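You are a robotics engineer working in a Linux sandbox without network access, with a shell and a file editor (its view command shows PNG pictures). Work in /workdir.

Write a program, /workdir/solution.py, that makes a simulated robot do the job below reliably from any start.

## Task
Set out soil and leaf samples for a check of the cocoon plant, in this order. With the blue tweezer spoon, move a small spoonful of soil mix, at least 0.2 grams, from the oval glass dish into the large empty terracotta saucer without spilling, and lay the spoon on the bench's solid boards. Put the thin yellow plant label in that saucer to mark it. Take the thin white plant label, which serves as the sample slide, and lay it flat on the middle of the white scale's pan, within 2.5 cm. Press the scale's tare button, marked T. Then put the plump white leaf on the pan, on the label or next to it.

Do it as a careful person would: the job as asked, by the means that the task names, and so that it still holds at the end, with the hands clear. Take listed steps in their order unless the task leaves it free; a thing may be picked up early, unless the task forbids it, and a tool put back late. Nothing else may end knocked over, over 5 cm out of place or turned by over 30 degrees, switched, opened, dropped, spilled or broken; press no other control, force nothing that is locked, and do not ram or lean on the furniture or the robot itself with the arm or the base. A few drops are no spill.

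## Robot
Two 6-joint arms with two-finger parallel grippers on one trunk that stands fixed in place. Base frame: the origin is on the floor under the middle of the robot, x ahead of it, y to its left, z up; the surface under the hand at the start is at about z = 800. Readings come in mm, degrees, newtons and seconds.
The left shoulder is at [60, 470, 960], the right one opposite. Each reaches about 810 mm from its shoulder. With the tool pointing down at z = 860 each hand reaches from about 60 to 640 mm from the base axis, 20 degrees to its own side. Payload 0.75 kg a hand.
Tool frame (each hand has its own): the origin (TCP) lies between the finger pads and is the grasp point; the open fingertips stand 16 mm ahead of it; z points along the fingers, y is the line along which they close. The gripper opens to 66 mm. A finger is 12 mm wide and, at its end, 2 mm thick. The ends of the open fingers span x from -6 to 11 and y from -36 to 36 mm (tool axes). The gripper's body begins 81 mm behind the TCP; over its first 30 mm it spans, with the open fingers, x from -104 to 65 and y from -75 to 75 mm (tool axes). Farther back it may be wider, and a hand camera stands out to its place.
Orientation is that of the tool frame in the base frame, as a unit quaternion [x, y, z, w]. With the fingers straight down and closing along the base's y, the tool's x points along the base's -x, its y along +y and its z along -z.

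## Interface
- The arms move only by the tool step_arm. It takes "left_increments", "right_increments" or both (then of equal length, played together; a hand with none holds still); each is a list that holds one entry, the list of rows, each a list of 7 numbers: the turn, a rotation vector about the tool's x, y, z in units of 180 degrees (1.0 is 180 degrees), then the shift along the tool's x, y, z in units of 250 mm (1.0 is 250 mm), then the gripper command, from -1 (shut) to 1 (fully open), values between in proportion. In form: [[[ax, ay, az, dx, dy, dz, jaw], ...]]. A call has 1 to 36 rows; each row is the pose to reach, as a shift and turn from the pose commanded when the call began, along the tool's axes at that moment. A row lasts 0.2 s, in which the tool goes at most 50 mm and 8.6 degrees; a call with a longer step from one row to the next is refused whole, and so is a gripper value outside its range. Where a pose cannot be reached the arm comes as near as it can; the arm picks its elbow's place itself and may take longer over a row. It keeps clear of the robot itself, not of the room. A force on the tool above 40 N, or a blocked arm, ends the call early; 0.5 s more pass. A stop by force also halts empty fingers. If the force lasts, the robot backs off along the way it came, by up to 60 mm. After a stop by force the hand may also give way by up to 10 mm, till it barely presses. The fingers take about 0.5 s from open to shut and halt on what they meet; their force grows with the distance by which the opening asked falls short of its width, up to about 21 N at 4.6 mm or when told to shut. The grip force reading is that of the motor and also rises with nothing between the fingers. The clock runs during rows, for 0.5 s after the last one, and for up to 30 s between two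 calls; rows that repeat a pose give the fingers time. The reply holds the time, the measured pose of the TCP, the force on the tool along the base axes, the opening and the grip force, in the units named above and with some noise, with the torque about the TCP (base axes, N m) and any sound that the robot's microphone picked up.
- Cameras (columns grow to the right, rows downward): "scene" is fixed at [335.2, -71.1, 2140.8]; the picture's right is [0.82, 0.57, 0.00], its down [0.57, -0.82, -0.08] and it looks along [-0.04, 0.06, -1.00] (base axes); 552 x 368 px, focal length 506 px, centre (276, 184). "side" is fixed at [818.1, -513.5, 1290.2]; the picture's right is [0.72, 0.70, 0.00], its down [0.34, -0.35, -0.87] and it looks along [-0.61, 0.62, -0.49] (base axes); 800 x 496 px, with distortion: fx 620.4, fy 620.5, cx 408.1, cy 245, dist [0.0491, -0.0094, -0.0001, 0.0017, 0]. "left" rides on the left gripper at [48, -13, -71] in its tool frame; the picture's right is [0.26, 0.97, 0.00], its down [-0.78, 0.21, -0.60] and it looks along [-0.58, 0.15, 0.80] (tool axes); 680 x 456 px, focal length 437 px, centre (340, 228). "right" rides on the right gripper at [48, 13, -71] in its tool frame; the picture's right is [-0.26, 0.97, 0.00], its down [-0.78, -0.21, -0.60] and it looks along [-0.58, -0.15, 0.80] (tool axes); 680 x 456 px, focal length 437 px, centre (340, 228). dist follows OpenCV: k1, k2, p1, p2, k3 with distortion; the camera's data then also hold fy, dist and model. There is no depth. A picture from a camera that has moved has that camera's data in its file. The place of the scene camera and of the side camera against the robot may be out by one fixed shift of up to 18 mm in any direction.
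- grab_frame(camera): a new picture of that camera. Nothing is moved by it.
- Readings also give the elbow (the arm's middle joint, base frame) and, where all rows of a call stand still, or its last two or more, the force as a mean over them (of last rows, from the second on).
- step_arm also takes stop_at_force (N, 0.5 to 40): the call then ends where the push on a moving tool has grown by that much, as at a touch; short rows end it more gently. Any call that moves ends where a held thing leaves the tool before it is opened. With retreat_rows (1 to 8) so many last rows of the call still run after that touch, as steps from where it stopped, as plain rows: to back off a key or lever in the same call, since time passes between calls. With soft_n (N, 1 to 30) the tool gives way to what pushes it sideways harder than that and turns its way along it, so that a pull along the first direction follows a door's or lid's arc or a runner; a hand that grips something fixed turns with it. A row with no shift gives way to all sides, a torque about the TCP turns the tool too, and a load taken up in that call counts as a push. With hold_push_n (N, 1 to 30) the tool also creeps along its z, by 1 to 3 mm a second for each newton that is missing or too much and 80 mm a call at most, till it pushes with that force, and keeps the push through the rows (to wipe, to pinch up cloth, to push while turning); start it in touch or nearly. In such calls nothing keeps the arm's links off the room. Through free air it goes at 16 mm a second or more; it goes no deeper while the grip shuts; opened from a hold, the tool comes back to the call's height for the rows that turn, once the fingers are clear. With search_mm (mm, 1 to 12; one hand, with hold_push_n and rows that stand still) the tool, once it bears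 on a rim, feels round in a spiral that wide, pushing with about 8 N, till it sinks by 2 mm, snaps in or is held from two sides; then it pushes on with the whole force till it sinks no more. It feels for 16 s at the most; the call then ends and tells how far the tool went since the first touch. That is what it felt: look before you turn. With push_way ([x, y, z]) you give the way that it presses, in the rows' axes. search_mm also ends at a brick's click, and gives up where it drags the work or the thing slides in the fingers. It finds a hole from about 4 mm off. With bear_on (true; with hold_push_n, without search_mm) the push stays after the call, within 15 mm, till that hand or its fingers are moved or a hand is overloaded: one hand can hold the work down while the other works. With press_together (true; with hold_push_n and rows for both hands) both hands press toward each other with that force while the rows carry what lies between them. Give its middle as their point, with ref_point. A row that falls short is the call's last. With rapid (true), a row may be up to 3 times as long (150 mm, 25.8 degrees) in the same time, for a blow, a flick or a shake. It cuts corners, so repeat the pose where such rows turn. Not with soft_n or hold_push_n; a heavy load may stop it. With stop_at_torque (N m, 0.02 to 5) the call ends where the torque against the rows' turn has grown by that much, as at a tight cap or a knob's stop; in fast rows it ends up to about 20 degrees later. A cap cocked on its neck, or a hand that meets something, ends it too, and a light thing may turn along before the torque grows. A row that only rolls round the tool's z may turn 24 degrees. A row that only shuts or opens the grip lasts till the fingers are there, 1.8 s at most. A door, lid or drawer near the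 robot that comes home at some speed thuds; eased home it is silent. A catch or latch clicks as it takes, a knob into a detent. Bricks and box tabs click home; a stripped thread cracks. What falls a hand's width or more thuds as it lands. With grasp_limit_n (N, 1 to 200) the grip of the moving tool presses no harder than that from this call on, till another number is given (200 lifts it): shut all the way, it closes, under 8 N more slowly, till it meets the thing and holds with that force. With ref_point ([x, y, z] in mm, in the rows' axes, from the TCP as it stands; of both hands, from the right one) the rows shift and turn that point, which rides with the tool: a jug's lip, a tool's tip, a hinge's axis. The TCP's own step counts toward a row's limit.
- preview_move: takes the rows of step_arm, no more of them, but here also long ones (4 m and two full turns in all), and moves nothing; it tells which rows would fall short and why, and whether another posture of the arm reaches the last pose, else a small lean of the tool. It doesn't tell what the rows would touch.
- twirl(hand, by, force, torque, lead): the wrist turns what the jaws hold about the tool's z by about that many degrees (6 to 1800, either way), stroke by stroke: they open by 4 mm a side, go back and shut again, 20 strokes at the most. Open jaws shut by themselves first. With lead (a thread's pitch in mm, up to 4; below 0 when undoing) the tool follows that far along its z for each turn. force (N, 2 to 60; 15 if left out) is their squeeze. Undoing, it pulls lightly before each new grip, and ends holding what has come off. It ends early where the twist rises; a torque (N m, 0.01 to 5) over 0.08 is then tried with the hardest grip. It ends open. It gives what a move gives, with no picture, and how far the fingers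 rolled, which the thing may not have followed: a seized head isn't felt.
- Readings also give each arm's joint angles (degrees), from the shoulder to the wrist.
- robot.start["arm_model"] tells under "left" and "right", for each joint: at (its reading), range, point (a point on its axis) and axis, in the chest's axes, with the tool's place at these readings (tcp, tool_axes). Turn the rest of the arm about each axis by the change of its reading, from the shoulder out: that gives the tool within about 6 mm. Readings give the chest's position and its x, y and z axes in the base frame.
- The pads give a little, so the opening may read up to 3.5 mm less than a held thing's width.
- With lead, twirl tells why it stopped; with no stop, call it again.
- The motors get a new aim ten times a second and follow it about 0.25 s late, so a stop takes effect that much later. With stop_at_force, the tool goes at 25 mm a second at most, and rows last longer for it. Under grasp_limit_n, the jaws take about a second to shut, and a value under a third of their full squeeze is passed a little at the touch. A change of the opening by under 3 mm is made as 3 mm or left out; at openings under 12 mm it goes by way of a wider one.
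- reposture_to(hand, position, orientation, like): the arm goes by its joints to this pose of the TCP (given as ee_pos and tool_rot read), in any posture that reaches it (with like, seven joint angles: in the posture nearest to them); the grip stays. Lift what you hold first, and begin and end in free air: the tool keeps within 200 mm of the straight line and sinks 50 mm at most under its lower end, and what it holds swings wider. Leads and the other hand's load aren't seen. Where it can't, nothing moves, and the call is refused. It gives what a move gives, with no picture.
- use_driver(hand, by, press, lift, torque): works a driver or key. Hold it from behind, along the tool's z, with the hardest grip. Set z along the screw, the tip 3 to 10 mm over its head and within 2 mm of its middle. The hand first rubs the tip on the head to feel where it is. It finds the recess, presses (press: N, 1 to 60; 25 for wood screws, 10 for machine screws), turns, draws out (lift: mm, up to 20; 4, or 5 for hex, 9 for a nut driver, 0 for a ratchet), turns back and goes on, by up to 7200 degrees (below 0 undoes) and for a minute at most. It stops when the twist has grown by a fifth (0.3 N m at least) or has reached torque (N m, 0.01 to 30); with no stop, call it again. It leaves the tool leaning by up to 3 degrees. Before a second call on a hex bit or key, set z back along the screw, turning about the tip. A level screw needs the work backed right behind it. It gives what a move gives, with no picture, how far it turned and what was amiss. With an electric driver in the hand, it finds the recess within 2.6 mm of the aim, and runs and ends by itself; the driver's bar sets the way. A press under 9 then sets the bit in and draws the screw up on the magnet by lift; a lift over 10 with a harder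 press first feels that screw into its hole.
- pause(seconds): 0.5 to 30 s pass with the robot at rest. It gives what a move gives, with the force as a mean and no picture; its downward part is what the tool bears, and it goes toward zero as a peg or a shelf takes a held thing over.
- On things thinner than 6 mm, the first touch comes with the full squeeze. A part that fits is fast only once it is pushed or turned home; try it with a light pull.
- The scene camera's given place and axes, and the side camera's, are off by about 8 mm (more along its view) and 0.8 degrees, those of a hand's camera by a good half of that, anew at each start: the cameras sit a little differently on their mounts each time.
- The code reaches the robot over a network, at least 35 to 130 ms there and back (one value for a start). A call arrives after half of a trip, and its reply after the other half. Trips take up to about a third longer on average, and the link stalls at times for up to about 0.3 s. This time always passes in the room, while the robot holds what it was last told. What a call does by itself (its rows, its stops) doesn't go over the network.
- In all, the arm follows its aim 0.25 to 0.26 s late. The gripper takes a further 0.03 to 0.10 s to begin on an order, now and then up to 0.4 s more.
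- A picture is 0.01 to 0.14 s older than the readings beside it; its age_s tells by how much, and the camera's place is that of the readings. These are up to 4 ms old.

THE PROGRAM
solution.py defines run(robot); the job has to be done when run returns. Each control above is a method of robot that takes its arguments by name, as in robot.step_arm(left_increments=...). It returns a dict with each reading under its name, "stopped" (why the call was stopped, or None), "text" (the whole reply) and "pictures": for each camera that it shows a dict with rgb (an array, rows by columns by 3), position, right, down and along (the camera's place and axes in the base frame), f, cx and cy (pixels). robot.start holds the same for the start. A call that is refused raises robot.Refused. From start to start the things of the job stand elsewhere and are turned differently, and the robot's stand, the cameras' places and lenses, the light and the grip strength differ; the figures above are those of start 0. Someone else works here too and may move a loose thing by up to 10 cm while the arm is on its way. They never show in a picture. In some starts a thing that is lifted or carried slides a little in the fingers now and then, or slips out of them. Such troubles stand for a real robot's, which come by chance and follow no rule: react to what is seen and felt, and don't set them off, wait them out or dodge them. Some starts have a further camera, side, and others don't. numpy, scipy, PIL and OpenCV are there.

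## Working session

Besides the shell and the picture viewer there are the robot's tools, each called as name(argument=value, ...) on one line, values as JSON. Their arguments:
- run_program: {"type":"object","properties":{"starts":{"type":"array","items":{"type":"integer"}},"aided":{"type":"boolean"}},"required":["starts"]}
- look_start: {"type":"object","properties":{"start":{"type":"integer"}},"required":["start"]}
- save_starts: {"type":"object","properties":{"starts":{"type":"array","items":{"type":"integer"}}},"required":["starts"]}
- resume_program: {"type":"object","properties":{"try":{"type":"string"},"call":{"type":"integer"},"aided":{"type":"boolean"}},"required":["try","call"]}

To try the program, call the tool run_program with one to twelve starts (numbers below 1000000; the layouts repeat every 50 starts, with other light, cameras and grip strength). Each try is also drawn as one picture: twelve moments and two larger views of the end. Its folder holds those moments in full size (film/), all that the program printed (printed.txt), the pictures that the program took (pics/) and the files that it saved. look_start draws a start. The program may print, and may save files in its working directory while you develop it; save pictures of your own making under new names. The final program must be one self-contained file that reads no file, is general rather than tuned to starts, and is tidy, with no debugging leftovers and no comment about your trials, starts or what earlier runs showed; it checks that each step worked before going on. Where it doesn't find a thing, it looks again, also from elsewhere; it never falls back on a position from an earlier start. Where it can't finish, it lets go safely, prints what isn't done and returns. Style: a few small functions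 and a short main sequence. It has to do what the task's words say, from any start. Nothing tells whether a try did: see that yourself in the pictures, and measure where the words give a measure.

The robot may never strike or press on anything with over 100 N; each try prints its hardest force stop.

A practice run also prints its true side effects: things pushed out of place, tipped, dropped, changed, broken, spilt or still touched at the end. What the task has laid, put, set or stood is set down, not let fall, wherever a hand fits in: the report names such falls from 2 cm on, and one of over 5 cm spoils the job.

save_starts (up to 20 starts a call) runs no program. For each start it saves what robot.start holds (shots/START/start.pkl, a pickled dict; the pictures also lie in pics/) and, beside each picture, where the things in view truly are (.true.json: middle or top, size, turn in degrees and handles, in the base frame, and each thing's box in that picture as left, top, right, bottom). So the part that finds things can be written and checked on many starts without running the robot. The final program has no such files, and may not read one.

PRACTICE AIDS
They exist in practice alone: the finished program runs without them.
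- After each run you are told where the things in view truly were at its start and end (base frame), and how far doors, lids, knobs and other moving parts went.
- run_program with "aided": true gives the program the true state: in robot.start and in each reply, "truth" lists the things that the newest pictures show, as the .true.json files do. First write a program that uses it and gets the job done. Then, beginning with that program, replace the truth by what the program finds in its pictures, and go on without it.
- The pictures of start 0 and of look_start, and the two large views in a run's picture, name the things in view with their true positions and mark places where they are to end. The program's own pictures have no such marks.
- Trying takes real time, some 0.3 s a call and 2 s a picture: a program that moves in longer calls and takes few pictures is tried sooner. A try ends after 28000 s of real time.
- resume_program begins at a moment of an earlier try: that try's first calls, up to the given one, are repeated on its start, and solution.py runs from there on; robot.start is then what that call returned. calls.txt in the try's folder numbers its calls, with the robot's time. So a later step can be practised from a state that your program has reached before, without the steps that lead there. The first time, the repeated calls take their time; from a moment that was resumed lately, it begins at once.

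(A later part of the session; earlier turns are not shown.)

run_program(starts=[66,13,25,30,3,24,37,40], aided=true)

```text
start 66: the program ran to its end; ended at 412 s after 210 calls; force stops 0; side effects: none; picture: runs/028_start66/film.png
truly, at the start (base frame, mm): tweezer spoon middle [327.0, -356.0, 805.0], turned 139.0 degrees; oval glass dish middle [460.0, -55.0, 826.0], turned 0.0 degrees; pot saucer middle [480.0, -260.0, 810.0], turned -90.0 degrees; potting bench top [510.0, -100.0, 800.0], turned -90.0 degrees; plant label middle [620.0, -230.0, 861.0], turned 0.0 degrees; plant label middle [626.0, 120.0, 848.0], turned 0.0 degrees; kitchen scale pan top [458.0, 190.0, 818.0], turned -90.0 degrees; kitchen scale tare button middle [354.0, 135.0, 819.0], slid to -0.0 (shut 0.0, open 2.0); cocoon plant leaf middle [718.0, 198.0, 805.0], turned 49.0 degrees; kitchen scale middle [440.0, 190.0, 809.0], turned -90.0 degrees; sprung prong of the tweezer spoon middle [343.0, -379.0, 805.0], turned to -0.0 degrees (shut 0.0, open 15.0); little terracotta pot middle [620.0, -230.0, 830.0], turned -90.0 degrees; shrivelled leaf middle [593.0, -332.0, 803.0], turned -55.0 degrees; tool drawer middle [466.0, -100.0, 705.0], slid to 0.0 (shut 0.0, open 320.0); little terracotta pot middle [670.0, 120.0, 830.0], turned -90.0 degrees; cream glazed pot middle [625.0, -485.0, 858.0], turned -90.0 degrees
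truly, at the end (base frame, mm): tweezer spoon middle [327.0, -357.0, 805.0], turned 99.0 degrees; oval glass dish middle [460.0, -55.0, 826.0], turned 0.0 degrees; pot saucer middle [480.0, -260.0, 810.0], turned -90.0 degrees; potting bench top [510.0, -100.0, 800.0], turned -90.0 degrees; plant label middle [473.0, -270.0, 809.0], turned -15.0 degrees; plant label middle [460.0, 191.0, 818.0], turned 29.0 degrees; kitchen scale pan top [458.0, 190.0, 818.0], turned -90.0 degrees; kitchen scale tare button middle [354.0, 135.0, 819.0], slid to -0.0 (shut 0.0, open 2.0); cocoon plant leaf middle [461.0, 168.0, 823.0], turned 7.0 degrees; sprung prong of the tweezer spoon middle [325.0, -385.0, 805.0], turned to -0.0 degrees (shut 0.0, open 15.0); kitchen scale middle [440.0, 190.0, 809.0], turned -90.0 degrees; lid middle [650.0, 455.0, 894.0], turned -90.0 degrees; shrivelled leaf middle [593.0, -332.0, 803.0], turned -55.0 degrees; label drawer middle [467.0, 438.0, 705.0], slid to 0.0 (shut 0.0, open 320.0); cream glazed pot middle [625.0, -485.0, 858.0], turned -90.0 degrees; fertiliser jar middle [650.0, 455.0, 849.0], turned -90.0 degrees
truly, parts that move: kitchen scale tare button slides from 0 (shut) to 2 (open) mm: -0 at the start, -0 to 1.3 on the way, -0 at the end; sprung prong of the tweezer spoon turns from 0 (shut) to 15 (open) degrees: -0 at the start, -0 to -0 on the way, -0 at the end; tool drawer slides from 0 (shut) to 320 (open) mm: 0 at the start, 0 to 0 on the way, 0 at the end; cloth drawer slides from 0 (shut) to 320 (open) mm: 0 at the start, 0 to 0 on the way, 0 at the end; label drawer slides from 0 (shut) to 320 (open) mm: 0 at the start, 0 to 0 on the way, 0 at the end
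All done.

start 13: the program ran to its end; ended at 630 s after 323 calls; force stops 0; side effects: spilled 4 ml or g; label doesn't lie flat; something was spilt; picture: runs/028_start13/film.png
truly, at the start (base frame, mm): tweezer spoon middle [286.0, -300.0, 805.0], turned 143.0 degrees; oval glass dish middle [410.0, -5.0, 826.0], turned 0.0 degrees; pot saucer middle [430.0, -210.0, 810.0], turned -90.0 degrees; potting bench top [460.0, -50.0, 800.0], turned -90.0 degrees; plant label middle [570.0, -180.0, 861.0], turned 0.0 degrees; plant label middle [576.0, 170.0, 848.0], turned 0.0 degrees; kitchen scale pan top [408.0, 240.0, 818.0], turned -90.0 degrees; kitchen scale tare button middle [304.0, 185.0, 819.0], slid to -0.0 (shut 0.0, open 2.0); cocoon plant leaf middle [628.0, 249.0, 805.0], turned 35.0 degrees; kitchen scale middle [390.0, 240.0, 809.0], turned -90.0 degrees; sprung prong of the tweezer spoon middle [304.0, -322.0, 805.0], turned to -0.0 degrees (shut 0.0, open 15.0); little terracotta pot middle [570.0, -180.0, 830.0], turned -90.0 degrees; little terracotta pot middle [620.0, 170.0, 830.0], turned -90.0 degrees; shrivelled leaf middle [543.0, -282.0, 803.0], turned -55.0 degrees; fertiliser saucer middle [625.0, 340.0, 809.0], turned -90.0 degrees; cream glazed pot middle [575.0, -435.0, 858.0], turned -90.0 degrees
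truly, at the end (base frame, mm): tweezer spoon middle [292.0, -303.0, 805.0], turned 140.0 degrees; oval glass dish middle [410.0, -5.0, 826.0], turned 0.0 degrees; pot saucer middle [430.0, -210.0, 810.0], turned -90.0 degrees; potting bench top [460.0, -50.0, 800.0], turned -90.0 degrees; plant label middle [570.0, -180.0, 861.0], turned 0.0 degrees; plant label middle [576.0, 170.0, 848.0], turned 0.0 degrees; kitchen scale pan top [408.0, 240.0, 818.0], turned -90.0 degrees; kitchen scale tare button middle [304.0, 185.0, 819.0], slid to -0.0 (shut 0.0, open 2.0); cocoon plant leaf middle [628.0, 249.0, 805.0], turned 35.0 degrees; sprung prong of the tweezer spoon middle [309.0, -325.0, 805.0], turned to -0.0 degrees (shut 0.0, open 15.0); kitchen scale middle [390.0, 240.0, 809.0], turned -90.0 degrees; cream glazed pot middle [575.0, -435.0, 858.0], turned -90.0 degrees; lid middle [600.0, 505.0, 894.0], turned -90.0 degrees; shrivelled leaf middle [543.0, -282.0, 803.0], turned -55.0 degrees; fertiliser jar middle [600.0, 505.0, 849.0], turned -90.0 degrees; little terracotta pot middle [570.0, -180.0, 830.0], turned -90.0 degrees
truly, parts that move: kitchen scale tare button slides from 0 (shut) to 2 (open) mm: -0 at the start, -0 to -0 on the way, -0 at the end; sprung prong of the tweezer spoon turns from 0 (shut) to 15 (open) degrees: -0 at the start, -0 to -0 on the way, -0 at the end; tool drawer slides from 0 (shut) to 320 (open) mm: 0 at the start, 0 to 0 on the way, 0 at the end
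move_soil: the saucer is not where it was seen
move_soil: the spoon was not found
move_soil: the spoon was not found
move_soil: the spoon was not found
move_soil: the spoon was not found
Not done: soil into the saucer, empty spoon onto the boards, yellow label into the saucer, white label onto the pan, tare, leaf onto the pan

start 25: the program ran to its end; ended at 410 s after 210 calls; force stops 0; side effects: none; picture: runs/028_start25/film.png
truly, at the start (base frame, mm): tweezer spoon middle [374.0, -222.0, 805.0], turned 86.0 degrees; oval glass dish middle [499.0, 52.0, 826.0], turned 180.0 degrees; pot saucer middle [480.0, -160.0, 810.0], turned -90.0 degrees; potting bench top [510.0, 0.0, 800.0], turned -90.0 degrees; plant label middle [620.0, -130.0, 861.0], turned 0.0 degrees; plant label middle [626.0, 220.0, 848.0], turned 0.0 degrees; kitchen scale pan top [458.0, 290.0, 818.0], turned -90.0 degrees; kitchen scale tare button middle [354.0, 235.0, 819.0], slid to -0.0 (shut 0.0, open 2.0); cocoon plant leaf middle [587.0, 287.0, 805.0], turned 133.0 degrees; kitchen scale middle [440.0, 290.0, 809.0], turned -90.0 degrees; sprung prong of the tweezer spoon middle [365.0, -249.0, 805.0], turned to -0.0 degrees (shut 0.0, open 15.0); little terracotta pot middle [670.0, 220.0, 830.0], turned -90.0 degrees; fertiliser saucer middle [675.0, 390.0, 809.0], turned -90.0 degrees; tool drawer middle [466.0, 0.0, 705.0], slid to 0.0 (shut 0.0, open 320.0); little terracotta pot middle [620.0, -130.0, 830.0], turned -90.0 degrees; shrivelled leaf middle [593.0, -232.0, 803.0], turned -55.0 degrees
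truly, at the end (base frame, mm): tweezer spoon middle [374.0, -223.0, 805.0], turned 100.0 degrees; oval glass dish middle [499.0, 52.0, 826.0], turned 180.0 degrees; pot saucer middle [480.0, -160.0, 810.0], turned -90.0 degrees; potting bench top [510.0, 0.0, 800.0], turned -90.0 degrees; plant label middle [477.0, -169.0, 805.0], turned -1.0 degrees; plant label middle [461.0, 289.0, 818.0], turned 0.0 degrees; kitchen scale pan top [458.0, 290.0, 818.0], turned -90.0 degrees; kitchen scale tare button middle [354.0, 235.0, 819.0], slid to -0.0 (shut 0.0, open 2.0); cocoon plant leaf middle [454.0, 311.0, 823.0], turned -179.0 degrees; sprung prong of the tweezer spoon middle [372.0, -252.0, 805.0], turned to -0.0 degrees (shut 0.0, open 15.0); kitchen scale middle [440.0, 290.0, 809.0], turned -90.0 degrees; cream glazed pot middle [625.0, -385.0, 858.0], turned -90.0 degrees; shrivelled leaf middle [593.0, -232.0, 803.0], turned -55.0 degrees; lid middle [650.0, 555.0, 894.0], turned -90.0 degrees; label drawer middle [467.0, 538.0, 705.0], slid to 0.0 (shut 0.0, open 320.0); pebble cup middle [625.0, -545.0, 838.0], turned -90.0 degrees
truly, parts that move: kitchen scale tare button slides from 0 (shut) to 2 (open) mm: -0 at the start, -0 to 2 on the way, -0 at the end; sprung prong of the tweezer spoon turns from 0 (shut) to 15 (open) degrees: -0 at the start, -0 to -0 on the way, -0 at the end; tool drawer slides from 0 (shut) to 320 (open) mm: 0 at the start, 0 to 0 on the way, 0 at the end; label drawer slides from 0 (shut) to 320 (open) mm: 0 at the start, 0 to 0 on the way, 0 at the end
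All done.

start 30: the program ran to its end; ended at 450 s after 241 calls; force stops 0; side effects: none; picture: runs/028_start30/film.png
truly, at the start (base frame, mm): tweezer spoon middle [286.0, -155.0, 805.0], turned 54.0 degrees; oval glass dish middle [410.0, 45.0, 826.0], turned 0.0 degrees; pot saucer middle [430.0, -160.0, 810.0], turned -90.0 degrees; potting bench top [460.0, 0.0, 800.0], turned -90.0 degrees; plant label middle [570.0, -130.0, 861.0], turned 0.0 degrees; plant label middle [576.0, 220.0, 848.0], turned 0.0 degrees; kitchen scale pan top [408.0, 290.0, 818.0], turned -90.0 degrees; kitchen scale tare button middle [304.0, 235.0, 819.0], slid to -0.0 (shut 0.0, open 2.0); cocoon plant leaf middle [449.0, 396.0, 805.0], turned 165.0 degrees; sprung prong of the tweezer spoon middle [264.0, -173.0, 805.0], turned to -0.0 degrees (shut 0.0, open 15.0); little terracotta pot middle [570.0, -130.0, 830.0], turned -90.0 degrees; tool drawer middle [416.0, 0.0, 705.0], slid to 0.0 (shut 0.0, open 320.0); shrivelled leaf middle [543.0, -232.0, 803.0], turned -55.0 degrees; kitchen scale middle [390.0, 290.0, 809.0], turned -90.0 degrees; cream glazed pot middle [575.0, -385.0, 858.0], turned -90.0 degrees; little terracotta pot middle [620.0, 220.0, 830.0], turned -90.0 degrees
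truly, at the end (base frame, mm): tweezer spoon middle [276.0, -213.0, 805.0], turned 99.0 degrees; oval glass dish middle [410.0, 45.0, 826.0], turned 0.0 degrees; pot saucer middle [430.0, -160.0, 810.0], turned -90.0 degrees; potting bench top [460.0, 0.0, 800.0], turned -90.0 degrees; plant label middle [427.0, -168.0, 805.0], turned 0.0 degrees; plant label middle [407.0, 289.0, 818.0], turned -1.0 degrees; kitchen scale pan top [408.0, 290.0, 818.0], turned -90.0 degrees; kitchen scale tare button middle [304.0, 235.0, 819.0], slid to -0.0 (shut 0.0, open 2.0); cocoon plant leaf middle [407.0, 313.0, 823.0], turned 148.0 degrees; kitchen scale middle [390.0, 290.0, 809.0], turned -90.0 degrees; sprung prong of the tweezer spoon middle [274.0, -242.0, 805.0], turned to -0.0 degrees (shut 0.0, open 15.0); cream glazed pot middle [575.0, -385.0, 858.0], turned -90.0 degrees; lid middle [600.0, 555.0, 894.0], turned -90.0 degrees; shrivelled leaf middle [543.0, -232.0, 803.0], turned -55.0 degrees; pebble cup middle [575.0, -545.0, 838.0], turned -90.0 degrees; fertiliser jar middle [600.0, 555.0, 849.0], turned -90.0 degrees
truly, parts that move: kitchen scale tare button slides from 0 (shut) to 2 (open) mm: -0 at the start, -0 to 2 on the way, -0 at the end; sprung prong of the tweezer spoon turns from 0 (shut) to 15 (open) degrees: -0 at the start, -0 to -0 on the way, -0 at the end; tool drawer slides from 0 (shut) to 320 (open) mm: 0 at the start, 0 to 0 on the way, 0 at the end; label drawer slides from 0 (shut) to 320 (open) mm: 0 at the start, 0 to 0 on the way, 0 at the end
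All done.

start 3: the program ran to its end; ended at 426 s after 232 calls; force stops 0; side effects: none; picture: runs/028_start3/film.png
truly, at the start (base frame, mm): tweezer spoon middle [270.0, -219.0, 805.0], turned 47.0 degrees; oval glass dish middle [378.0, 11.0, 826.0], turned -176.0 degrees; pot saucer middle [426.0, -204.0, 810.0], turned 95.0 degrees; potting bench top [460.0, -50.0, 800.0], turned -90.0 degrees; plant label middle [570.0, -180.0, 861.0], turned 0.0 degrees; plant label middle [576.0, 170.0, 848.0], turned 0.0 degrees; kitchen scale pan top [408.0, 240.0, 818.0], turned -90.0 degrees; kitchen scale tare button middle [304.0, 185.0, 819.0], slid to -0.0 (shut 0.0, open 2.0); cocoon plant leaf middle [512.0, 361.0, 805.0], turned -173.0 degrees; sprung prong of the tweezer spoon middle [246.0, -234.0, 805.0], turned to -0.0 degrees (shut 0.0, open 15.0); kitchen scale middle [390.0, 240.0, 809.0], turned -90.0 degrees; little terracotta pot middle [570.0, -180.0, 830.0], turned -90.0 degrees; shrivelled leaf middle [543.0, -282.0, 803.0], turned -55.0 degrees; cream glazed pot middle [575.0, -435.0, 858.0], turned -90.0 degrees; little terracotta pot middle [620.0, 170.0, 830.0], turned -90.0 degrees
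truly, at the end (base frame, mm): tweezer spoon middle [275.0, -217.0, 805.0], turned 101.0 degrees; oval glass dish middle [378.0, 11.0, 826.0], turned -176.0 degrees; pot saucer middle [426.0, -204.0, 810.0], turned 95.0 degrees; potting bench top [460.0, -50.0, 800.0], turned -90.0 degrees; plant label middle [426.0, -210.0, 809.0], turned 2.0 degrees; plant label middle [410.0, 238.0, 818.0], turned -1.0 degrees; kitchen scale pan top [408.0, 240.0, 818.0], turned -90.0 degrees; kitchen scale tare button middle [304.0, 185.0, 819.0], slid to -0.0 (shut 0.0, open 2.0); cocoon plant leaf middle [407.0, 260.0, 823.0], turned 179.0 degrees; sprung prong of the tweezer spoon middle [274.0, -246.0, 805.0], turned to -0.0 degrees (shut 0.0, open 15.0); kitchen scale middle [390.0, 240.0, 809.0], turned -90.0 degrees; cream glazed pot middle [575.0, -435.0, 858.0], turned -90.0 degrees; lid middle [600.0, 505.0, 894.0], turned -90.0 degrees; shrivelled leaf middle [543.0, -282.0, 803.0], turned -55.0 degrees; fertiliser jar middle [600.0, 505.0, 849.0], turned -90.0 degrees; little terracotta pot middle [570.0, -180.0, 830.0], turned -90.0 degrees
truly, parts that move: kitchen scale tare button slides from 0 (shut) to 2 (open) mm: -0 at the start, -0 to 1.4 on the way, -0 at the end; sprung prong of the tweezer spoon turns from 0 (shut) to 15 (open) degrees: -0 at the start, -0 to -0 on the way, -0 at the end; label drawer slides from 0 (shut) to 320 (open) mm: 0 at the start, 0 to 0 on the way, 0 at the end; tool drawer slides from 0 (shut) to 320 (open) mm: 0 at the start, 0 to 0 on the way, 0 at the end
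All done.

start 24: the program ran to its end; ended at 451 s after 247 calls; force stops 0; side effects: none; picture: runs/028_start24/film.png
truly, at the start (base frame, mm): tweezer spoon middle [317.0, -231.0, 805.0], turned 54.0 degrees; oval glass dish middle [460.0, -5.0, 826.0], turned 0.0 degrees; pot saucer middle [482.0, -243.0, 810.0], turned 86.0 degrees; potting bench top [510.0, -50.0, 800.0], turned -90.0 degrees; plant label middle [620.0, -180.0, 861.0], turned 0.0 degrees; plant label middle [626.0, 170.0, 848.0], turned 0.0 degrees; kitchen scale pan top [458.0, 240.0, 818.0], turned -90.0 degrees; kitchen scale tare button middle [354.0, 185.0, 819.0], slid to -0.0 (shut 0.0, open 2.0); cocoon plant leaf middle [661.0, 251.0, 805.0], turned -7.0 degrees; kitchen scale middle [440.0, 240.0, 809.0], turned -90.0 degrees; sprung prong of the tweezer spoon middle [295.0, -249.0, 805.0], turned to -0.0 degrees (shut 0.0, open 15.0); little terracotta pot middle [620.0, -180.0, 830.0], turned -90.0 degrees; little terracotta pot middle [670.0, 170.0, 830.0], turned -90.0 degrees; shrivelled leaf middle [593.0, -282.0, 803.0], turned -55.0 degrees; fertiliser saucer middle [675.0, 340.0, 809.0], turned -90.0 degrees; lid middle [650.0, 505.0, 894.0], turned -90.0 degrees
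truly, at the end (base frame, mm): tweezer spoon middle [320.0, -232.0, 805.0], turned 100.0 degrees; oval glass dish middle [460.0, -5.0, 826.0], turned 0.0 degrees; pot saucer middle [482.0, -243.0, 810.0], turned 86.0 degrees; potting bench top [510.0, -50.0, 800.0], turned -90.0 degrees; plant label middle [481.0, -248.0, 805.0], turned -19.0 degrees; plant label middle [459.0, 238.0, 818.0], turned -1.0 degrees; kitchen scale pan top [458.0, 240.0, 818.0], turned -90.0 degrees; kitchen scale tare button middle [354.0, 185.0, 819.0], slid to -0.0 (shut 0.0, open 2.0); cocoon plant leaf middle [458.0, 221.0, 823.0], turned -1.0 degrees; sprung prong of the tweezer spoon middle [318.0, -261.0, 805.0], turned to -0.0 degrees (shut 0.0, open 15.0); kitchen scale middle [440.0, 240.0, 809.0], turned -90.0 degrees; cream glazed pot middle [625.0, -435.0, 858.0], turned -90.0 degrees; lid middle [650.0, 505.0, 894.0], turned -90.0 degrees; shrivelled leaf middle [593.0, -282.0, 803.0], turned -55.0 degrees; fertiliser jar middle [650.0, 505.0, 849.0], turned -90.0 degrees; little terracotta pot middle [620.0, -180.0, 830.0], turned -90.0 degrees
truly, parts that move: kitchen scale tare button slides from 0 (shut) to 2 (open) mm: -0 at the start, -0 to 1.7 on the way, -0 at the end; sprung prong of the tweezer spoon turns from 0 (shut) to 15 (open) degrees: -0 at the start, -0 to -0 on the way, -0 at the end; tool drawer slides from 0 (shut) to 320 (open) mm: 0 at the start, 0 to 0 on the way, 0 at the end; label drawer slides from 0 (shut) to 320 (open) mm: 0 at the start, 0 to 0 on the way, 0 at the end
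All done.

start 37: the program ran to its end; ended at 399 s after 203 calls; force stops 0; side effects: none; picture: runs/028_start37/film.png
truly, at the start (base frame, mm): tweezer spoon middle [343.0, -278.0, 805.0], turned 134.0 degrees; oval glass dish middle [460.0, 45.0, 826.0], turned 0.0 degrees; pot saucer middle [480.0, -160.0, 810.0], turned -90.0 degrees; potting bench top [510.0, 0.0, 800.0], turned -90.0 degrees; plant label middle [620.0, -130.0, 861.0], turned 0.0 degrees; plant label middle [626.0, 220.0, 848.0], turned 0.0 degrees; kitchen scale pan top [458.0, 290.0, 818.0], turned -90.0 degrees; kitchen scale tare button middle [354.0, 235.0, 819.0], slid to -0.0 (shut 0.0, open 2.0); cocoon plant leaf middle [699.0, 296.0, 805.0], turned -29.0 degrees; sprung prong of the tweezer spoon middle [357.0, -303.0, 805.0], turned to -0.0 degrees (shut 0.0, open 15.0); kitchen scale middle [440.0, 290.0, 809.0], turned -90.0 degrees; little terracotta pot middle [620.0, -130.0, 830.0], turned -90.0 degrees; tool drawer middle [466.0, 0.0, 705.0], slid to 0.0 (shut 0.0, open 320.0); shrivelled leaf middle [593.0, -232.0, 803.0], turned -55.0 degrees; cream glazed pot middle [625.0, -385.0, 858.0], turned -90.0 degrees
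truly, at the end (base frame, mm): tweezer spoon middle [345.0, -289.0, 805.0], turned 99.0 degrees; oval glass dish middle [460.0, 45.0, 826.0], turned 0.0 degrees; pot saucer middle [480.0, -160.0, 810.0], turned -90.0 degrees; potting bench top [510.0, 0.0, 800.0], turned -90.0 degrees; plant label middle [473.0, -166.0, 810.0], turned -36.0 degrees; plant label middle [460.0, 293.0, 818.0], turned -2.0 degrees; kitchen scale pan top [458.0, 290.0, 818.0], turned -90.0 degrees; kitchen scale tare button middle [354.0, 235.0, 819.0], slid to -0.0 (shut 0.0, open 2.0); cocoon plant leaf middle [460.0, 272.0, 823.0], turned -1.0 degrees; sprung prong of the tweezer spoon middle [343.0, -317.0, 805.0], turned to -0.0 degrees (shut 0.0, open 15.0); kitchen scale middle [440.0, 290.0, 809.0], turned -90.0 degrees; cream glazed pot middle [625.0, -385.0, 858.0], turned -90.0 degrees; lid middle [650.0, 555.0, 894.0], turned -90.0 degrees; label drawer middle [467.0, 538.0, 705.0], slid to 0.0 (shut 0.0, open 320.0); cloth drawer middle [467.0, -533.0, 705.0], slid to 0.0 (shut 0.0, open 320.0); pebble cup middle [625.0, -545.0, 838.0], turned -90.0 degrees
truly, parts that move: kitchen scale tare button slides from 0 (shut) to 2 (open) mm: -0 at the start, -0 to 1.4 on the way, -0 at the end; sprung prong of the tweezer spoon turns from 0 (shut) to 15 (open) degrees: -0 at the start, -0 to -0 on the way, -0 at the end; tool drawer slides from 0 (shut) to 320 (open) mm: 0 at the start, 0 to 0 on the way, 0 at the end; cloth drawer slides from 0 (shut) to 320 (open) mm: 0 at the start, 0 to 0 on the way, 0 at the end; label drawer slides from 0 (shut) to 320 (open) mm: 0 at the start, 0 to 0 on the way, 0 at the end
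All done.

start 40: the program ran to its end; ended at 383 s after 203 calls; force stops 0; side effects: none; picture: runs/028_start40/film.png
truly, at the start (base frame, mm): tweezer spoon middle [311.0, -220.0, 805.0], turned 70.0 degrees; oval glass dish middle [410.0, -5.0, 826.0], turned 0.0 degrees; pot saucer middle [430.0, -210.0, 810.0], turned -90.0 degrees; potting bench top [460.0, -50.0, 800.0], turned -90.0 degrees; plant label middle [570.0, -180.0, 861.0], turned 0.0 degrees; plant label middle [576.0, 170.0, 848.0], turned 0.0 degrees; kitchen scale pan top [408.0, 240.0, 818.0], turned -90.0 degrees; kitchen scale tare button middle [304.0, 185.0, 819.0], slid to -0.0 (shut 0.0, open 2.0); cocoon plant leaf middle [613.0, 251.0, 805.0], turned -7.0 degrees; sprung prong of the tweezer spoon middle [295.0, -244.0, 805.0], turned to -0.0 degrees (shut 0.0, open 15.0); kitchen scale middle [390.0, 240.0, 809.0], turned -90.0 degrees; little terracotta pot middle [570.0, -180.0, 830.0], turned -90.0 degrees; shrivelled leaf middle [543.0, -282.0, 803.0], turned -55.0 degrees; little terracotta pot middle [620.0, 170.0, 830.0], turned -90.0 degrees
truly, at the end (base frame, mm): tweezer spoon middle [313.0, -221.0, 805.0], turned 100.0 degrees; oval glass dish middle [410.0, -5.0, 826.0], turned 0.0 degrees; pot saucer middle [430.0, -210.0, 810.0], turned -90.0 degrees; potting bench top [460.0, -50.0, 800.0], turned -90.0 degrees; plant label middle [420.0, -222.0, 809.0], turned -25.0 degrees; plant label middle [408.0, 243.0, 818.0], turned 1.0 degrees; kitchen scale pan top [408.0, 240.0, 818.0], turned -90.0 degrees; kitchen scale tare button middle [304.0, 185.0, 819.0], slid to -0.0 (shut 0.0, open 2.0); cocoon plant leaf middle [407.0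, 268.0, 823.0], turned 2.0 degrees; sprung prong of the tweezer spoon middle [311.0, -250.0, 805.0], turned to -0.0 degrees (shut 0.0, open 15.0); kitchen scale middle [390.0, 240.0, 809.0], turned -90.0 degrees; cream glazed pot middle [575.0, -435.0, 858.0], turned -90.0 degrees; lid middle [600.0, 505.0, 894.0], turned -90.0 degrees; shrivelled leaf middle [543.0, -282.0, 803.0], turned -55.0 degrees; fertiliser jar middle [600.0, 505.0, 849.0], turned -90.0 degrees; fertiliser saucer middle [625.0, 340.0, 809.0], turned -90.0 degrees
truly, parts that move: kitchen scale tare button slides from 0 (shut) to 2 (open) mm: -0 at the start, -0 to 2 on the way, -0 at the end; sprung prong of the tweezer spoon turns from 0 (shut) to 15 (open) degrees: -0 at the start, -0 to 0.1 on the way, -0 at the end; tool drawer slides from 0 (shut) to 320 (open) mm: 0 at the start, 0 to 0 on the way, 0 at the end; label drawer slides from 0 (shut) to 320 (open) mm: 0 at the start, 0 to 0 on the way, 0 at the end
All done.
```

```bash
cd /workdir && wc -l src/*.py && cat src/a_arm.py
```

```text
  327 src/a_arm.py
  323 src/b_see.py
  240 src/c_hand.py
  273 src/d_job.py
 1163 total
"""Sets out soil and leaf samples with two soft arms, guided by their hand cameras.

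Each arm first surveys its half of the bench and works out its own joint and camera errors from the
board seams and the outlines of things. Every thing is then looked at afresh before it is touched.
Lengths are in mm; a frame or pose is a 4 x 4 matrix in the base frame unless said otherwise.
"""
from collections import namedtuple
from itertools import product

import cv2
import numpy as np
from scipy.optimize import least_squares
from scipy.spatial.transform import Rotation

BENCH = 800.0          # height of the bench top
BOARD = 120.0          # width of each of its four solid boards
CLEAR = 935.0          # fingertip height that passes over everything on the boards
TIP = 16.0             # fingertips ahead of the grasp point
OPEN = 66.0
FOCAL, CENTRE = 436.6, np.array([339.5, 227.5])
PIXELS = np.mgrid[:456, :680][::-1].transpose(1, 2, 0).astype(float)

JOINTS = [0, 1, 3, 4, 5, 6]
SAG = np.array([0, -0.4, 0.35, 0, 0, 0])                  # degrees that each joint rests off its command
FRICTION = np.array([0.18, 0.4, 0.5, 0.2, 0.28, 0.15])    # and trails it by when moving
SHOULDER_SAG, SHOULDER_FRICTION = 1.57, 0.63              # what the shoulder adds for each unit of load
# How large the unknown errors may be: joint offsets, camera turn and shift, flex under load, base height.
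ERROR_SPREAD = np.array([1, 1, 1, 3, 2, 3] + [1, 1, 2.5, 6, 6, 8] + [0.01, 0.5, 0.5, 2, 2, 0.01] + [3])


class Trouble(Exception):
    """A step did not work out."""


# ---------------------------------------------------------------- geometry

def turn(vector):
    return cv2.Rodrigues(np.asarray(vector, float))[0]


def turn_of(matrix):
    return Rotation.from_matrix(matrix[:3, :3]).as_rotvec()


def pose(position=(0, 0, 0), axes=np.eye(3)):
    frame = np.eye(4)
    frame[:3, :3], frame[:3, 3] = axes, position
    return frame


def inverse(frame):
    return pose(-frame[:3, :3].T @ frame[:3, 3], frame[:3, :3].T)


def apply(frame, points):
    return np.asarray(points, float) @ frame[:3, :3].T + frame[:3, 3]


def shifted(frame, by):
    return pose(frame[:3, 3] + by, frame[:3, :3])


def raised(frame, by):
    return shifted(frame, [0, 0, by])


def nudged(frame, six):
    """The frame turned about its own origin (degrees) and shifted, both along the outer axes."""
    return pose(frame[:3, 3] + six[3:], turn(np.radians(six[:3])) @ frame[:3, :3])


def heading(yaw, pitch=0.0):
    """Axes whose x points along the compass angle yaw, dipped by pitch."""
    return turn([0, 0, np.radians(yaw)]) @ turn([0, np.radians(pitch), 0])


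def yaw_of(direction):
    return np.degrees(np.arctan2(direction[1], direction[0]))


def tip_pose(point, yaw=0.0, lean=0.0, tilt=0.0):
    """Tool pose with the fingertips at point, pointing down, by lean toward yaw and by tilt to its left."""
    axes = heading(yaw) @ turn([np.radians(tilt), 0, 0]) @ heading(0, -lean) @ np.diag([-1.0, 1.0, -1.0])
    return pose(np.asarray(point, float) - TIP * axes[:, 2], axes)


def blend(a, b, share):
    swing = turn((1 - share) * turn_of(a[:3, :3] @ b[:3, :3].T))
    return pose(a[:3, 3] + share * (b[:3, 3] - a[:3, 3]), swing @ b[:3, :3])


def distance(a, b):
    return np.linalg.norm(a[:3, 3] - b[:3, 3])


def angle(a, b):
    return np.degrees(np.linalg.norm(turn_of(a[:3, :3] @ b[:3, :3].T)))


def eased(count):
    """Shares of a way, one for each row, that start and end slowly."""
    share = np.arange(1, np.ceil(count) + 1) / np.ceil(count)
    return share - 0.4 * np.sin(2 * np.pi * share) / (2 * np.pi)


# ---------------------------------------------------------------- moving one arm

class Chain:
    """Forward and inverse kinematics of one arm, from the robot's own model."""

    def __init__(self, start, side):
        model = start["arm_model"][side]
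        chest = pose(start["chest position"], np.array(start["chest axes"]).T)
        self.home = np.radians(model["at"])[JOINTS]
        self.limits = np.radians(model["range"])[JOINTS] + np.radians([4, -4])
        self.limits[2, 0] = np.radians(20)
        self.points = apply(chest, model["point"])[JOINTS]
        axes = np.array(model["axis"])[JOINTS] @ chest[:3, :3].T
        self.axes = axes / np.linalg.norm(axes, axis=1)[:, None]
        self.tool = pose(start[side + "_ee_pos"],
                         Rotation.from_matrix(chest[:3, :3] @ np.array(model["tool_axes"]).T).as_matrix())
        self.shoulder, elbow, wrist = self.points[[1, 2, 4]]
        self.wrist = apply(inverse(self.tool), wrist)
        self.span = np.linalg.norm(elbow - self.shoulder) + np.linalg.norm(wrist - elbow)

    def forward(self, q):
        """The tool's pose and its Jacobian."""
        frame, axes, points = np.eye(4), [], []
        for axis, point, change in zip(self.axes, self.points, q - self.home):
            axes.append(frame[:3, :3] @ axis)
            points.append(apply(frame, point))
            swing = turn(axis * change)
            frame = frame @ pose(point - swing @ point, swing)
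        frame = frame @ self.tool
        return frame, np.vstack([np.cross(axes, frame[:3, 3] - points).T, np.transpose(axes)])

    def load(self, q):
        """Lever of the hand's weight about each joint, in units of 400 mm."""
        frame, jacobian = self.forward(q)
        return (jacobian[2] + np.cross(jacobian[3:].T, -120 * frame[:3, 2])[:, 2]) / 400

    def solve(self, goal, q):
        """Joint angles for goal, found from q, and what is left of the error."""
        weight = np.array([1, 1, 1, 200, 200, 200.0])
        for _ in range(40):
            frame, jacobian = self.forward(q)
            error = weight * np.r_[goal[:3, 3] - frame[:3, 3], turn_of(goal[:3, :3] @ frame[:3, :3].T)]
            if np.linalg.norm(error) < 0.02:
                break
            jacobian = jacobian * weight[:, None]
            step = np.linalg.solve(jacobian.T @ jacobian + 16 * np.eye(6), jacobian.T @ error)
            q = np.clip(q + step / max(1, np.abs(step).max() / 0.3), *self.limits.T)
        return q, np.linalg.norm(error)


class Arm:
    """Moves the true tool of one soft arm, making up for its joint errors, sag and friction."""

    def __init__(self, robot, side):
        self.robot, self.side, self.reply = robot, side, robot.start
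        self.sign = 1 if side == "left" else -1
        self.chain = Chain(robot.start, side)
        s = self.sign
        axes = [[0.256 * s, 0.967, 0], [-0.775, 0.205 * s, -0.597], [-0.577, 0.153 * s, 0.802]]
        self.drawn_mount = pose([48, -12.75 * s, -70.8], Rotation.from_matrix(np.transpose(axes)).as_matrix())
        self.mount = shifted(self.drawn_mount, [-3.5, 0, 0])     # the camera as seen from the true tool
        self.errors = np.zeros(len(ERROR_SPREAD))
        self.learned = np.zeros((2, 6))                          # further lag, going down and going up
        self.opening = OPEN
        self.rest()
        self.command, self.anchored = self.reading(), False

    def read(self, name):
        return self.reply[f"{self.side}_{name}"]

    def reading(self):
        return pose(self.read("ee_pos"), Rotation.from_quat(self.read("tool_rot")).as_matrix())

    def joints(self):
        return self.chain.solve(self.reading(), np.radians(self.read("joint angles"))[JOINTS])[0]

    def rest(self):
        self.aim, self.direction = self.joints(), np.zeros(6)

    def anchor(self):
        """Makes the commanded pose known exactly by commanding an absolute one."""
        goal = raised(self.reading(), 5)
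        self.reply = self.robot.reposture_to(
            hand=self.side, position=goal[:3, 3].tolist(), like=self.read("joint angles"),
            orientation=Rotation.from_matrix(goal[:3, :3]).as_quat().tolist())
        self.command, self.anchored = goal, True
        self.rest()

    def bend(self, q, errors):
        """How far the links truly stand from the motor angles q."""
        return np.radians(errors[:6] + errors[12:18] * self.chain.load(q))

    def camera(self, q, errors):
        links = raised(self.chain.forward(q + self.bend(q, errors))[0], errors[18])
        return links @ nudged(np.eye(4), errors[6:12]) @ self.drawn_mount

    def tool(self, q=None):
        """Where the tool truly is, at the present or the given motor angles."""
        return self.camera(self.joints() if q is None else q, self.errors) @ inverse(self.mount)

    def motors(self, goal, near):
        """Motor angles close to near that bring the true tool to goal, or None."""
        links = goal @ self.mount @ inverse(nudged(np.eye(4), self.errors[6:12]) @ self.drawn_mount)
        links = raised(links, -self.errors[18])
        if np.linalg.norm(apply(links, self.chain.wrist) - self.chain.shoulder) > self.chain.span:
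            return None
        q, error = self.chain.solve(links, near)
        return q - self.bend(q, self.errors) if error < 1 else None

    def posture(self, goal):
        """The motor angles for goal that twist the wrist least, or None."""
        found = [self.motors(goal, self.chain.home * [1, 1, 1, 1, 1, 0] + [0, 0, 0, 0, 0, roll]) for roll in (0, 2, -2)]
        return min((q for q in found if q is not None), key=lambda q: 2 * abs(q[3]) + abs(q[5]), default=None)

    def lag(self, q):
        """How far the joints stay from their command while moving as they now do."""
        load = np.eye(6)[1] * -self.chain.load(q)
        lag = SAG + SHOULDER_SAG * load - self.direction * (FRICTION + SHOULDER_FRICTION * np.abs(load))
        upward = (self.direction + 1) / 2
        return np.radians(lag) + upward * self.learned[1] + (1 - upward) * self.learned[0]

    def send(self, aims, **options):
        """Plays rows through the motor angles, leading each joint by its lag."""
        goals = [self.command]
        for q in aims:
            moving = np.abs(q - self.aim) > 5e-4
            self.direction = np.where(moving, np.sign(q - self.aim), self.direction)
            self.aim = np.where(moving, q, self.aim)
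            last, goal = goals[-1], self.chain.forward(q - self.lag(q))[0]
            count = 1 + int(max(distance(last, goal) / 45, angle(last, goal) / 8))
            goals += [blend(last, goal, (k + 1) / count) for k in range(count)]
        heard = ""
        for batch in (goals[first:first + 36] for first in range(1, len(goals), 36)):
            steps = [inverse(self.command) @ goal for goal in batch]
            rows = np.array([[*(turn_of(s) / np.pi), *(s[:3, 3] / 250), 2 * self.opening / OPEN - 1] for s in steps])
            self.reply = self.robot.step_arm(**{self.side + "_increments": [rows.tolist()]}, **options)
            self.command, heard = batch[-1], heard + self.reply["text"]
            if self.reply["stopped"]:
                self.rest()
                self.command, self.anchored = self.reading(), False
                raise Trouble(f"the {self.side} arm was stopped: {self.reply['stopped']}")
        return heard

    def path(self, q, goals, speed=32.0, spin=6.0):
        """Motor angles, row by row from q, for straight lines through the goals, or None."""
        here, aims = self.tool(q), []
        for goal in goals:
            for share in eased(1.4 * max(distance(here, goal) / speed, angle(here, goal) / spin, 0.5)):
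                q = self.motors(blend(here, goal, share), q)
                if q is None:
                    return None
                aims.append(q)
            here = goal
        return aims

    def move(self, *goals, speed=32.0, spin=6.0, within=None, wait=1):
        """Takes the tool through the goals at so many mm and degrees a row; returns the replies' text."""
        aims = self.path(self.aim, goals, speed, spin)
        if aims is None:
            raise Trouble(f"the {self.side} hand cannot reach {np.round(goals[-1][:3, 3])}")
        heard = self.send(aims + aims[-1:] * wait)
        if within:
            self.settle(aims[-1], within)
        return heard

    def settle(self, q, within):
        """Learns what each joint still lacks and closes in on the motor angles q."""
        for _ in range(4):
            now = self.joints()
            if distance(self.tool(now), self.tool(q)) < within and angle(self.tool(now), self.tool(q)) < 1.5:
                return
            lack = np.where(np.abs(now - q) < 0.04, now - q, 0)
            self.learned[(self.direction > 0).astype(int), np.arange(6)] += 0.7 * np.clip(lack, -0.01, 0.01)
            self.aim = np.where(np.abs(lack) > 3e-3, now, q)
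            self.send([q, q])

    def close_in(self, goal):
        """Goes straight to a goal where the fingers may touch something, settling just short of it."""
        here = self.tool(self.aim)
        self.move(blend(goal, here, min(1, 6 / distance(here, goal))), speed=8, within=1)
        self.move(goal, speed=3)

    def in_reach(self, frame):
        """Whether the wrist gets there with the elbow well bent; a stretched arm takes its friction for a push."""
        return np.linalg.norm(apply(frame, self.chain.wrist) - self.chain.shoulder) < self.chain.span - 30

    def above(self, frame):
        """The pose over frame at the travelling height, drawn in if it would stretch the arm."""
        frame = raised(frame, max(0, CLEAR - apply(frame, [0, 0, TIP])[2]))
        outward = apply(frame, self.chain.wrist) - self.chain.shoulder
        level = np.hypot(*outward[:2])
        excess = level - np.sqrt(max(0, (self.chain.span - 50) ** 2 - outward[2] ** 2))
        return shifted(frame, outward * [1, 1, 0] * -max(0, excess) / level)

    def rise(self):
        here = self.tool(self.aim)
        if distance(here, self.above(here)) > 2:
            self.move(self.above(here), speed=22)
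        if not self.anchored:
            self.anchor()

    def travel(self, goal, opening, within=None):
        """Rises, swings over by the joints and comes down to goal."""
        self.rise()
        self.opening, q = opening, self.posture(self.above(goal))
        if q is None:
            raise Trouble(f"the {self.side} hand cannot get over {np.round(goal[:3, 3])}")
        rows = np.degrees(np.abs(q - self.aim) / [3, 3, 4, 6, 6, 7]).max()
        aims = [self.aim + share * (q - self.aim) for share in eased(1.4 * rows + 1)]
        descent = self.path(q, [goal])
        if descent is None:
            raise Trouble(f"the {self.side} hand cannot reach {np.round(goal[:3, 3])}")
        self.send(aims + descent + descent[-1:])
        if within:
            self.settle(descent[-1], within)

    def grip(self, opening, rows=4, sink=0.0, **options):
        """Works the fingers while the hand sinks by that much, or else rests in the middle of its friction."""
        self.rest()
        self.opening = opening
        aims = sink > 1 and self.path(self.aim, [raised(self.tool(), -sink)], speed=sink / 3) or [self.aim]
        self.send(aims + aims[-1:] * (rows - 1), **options)
```

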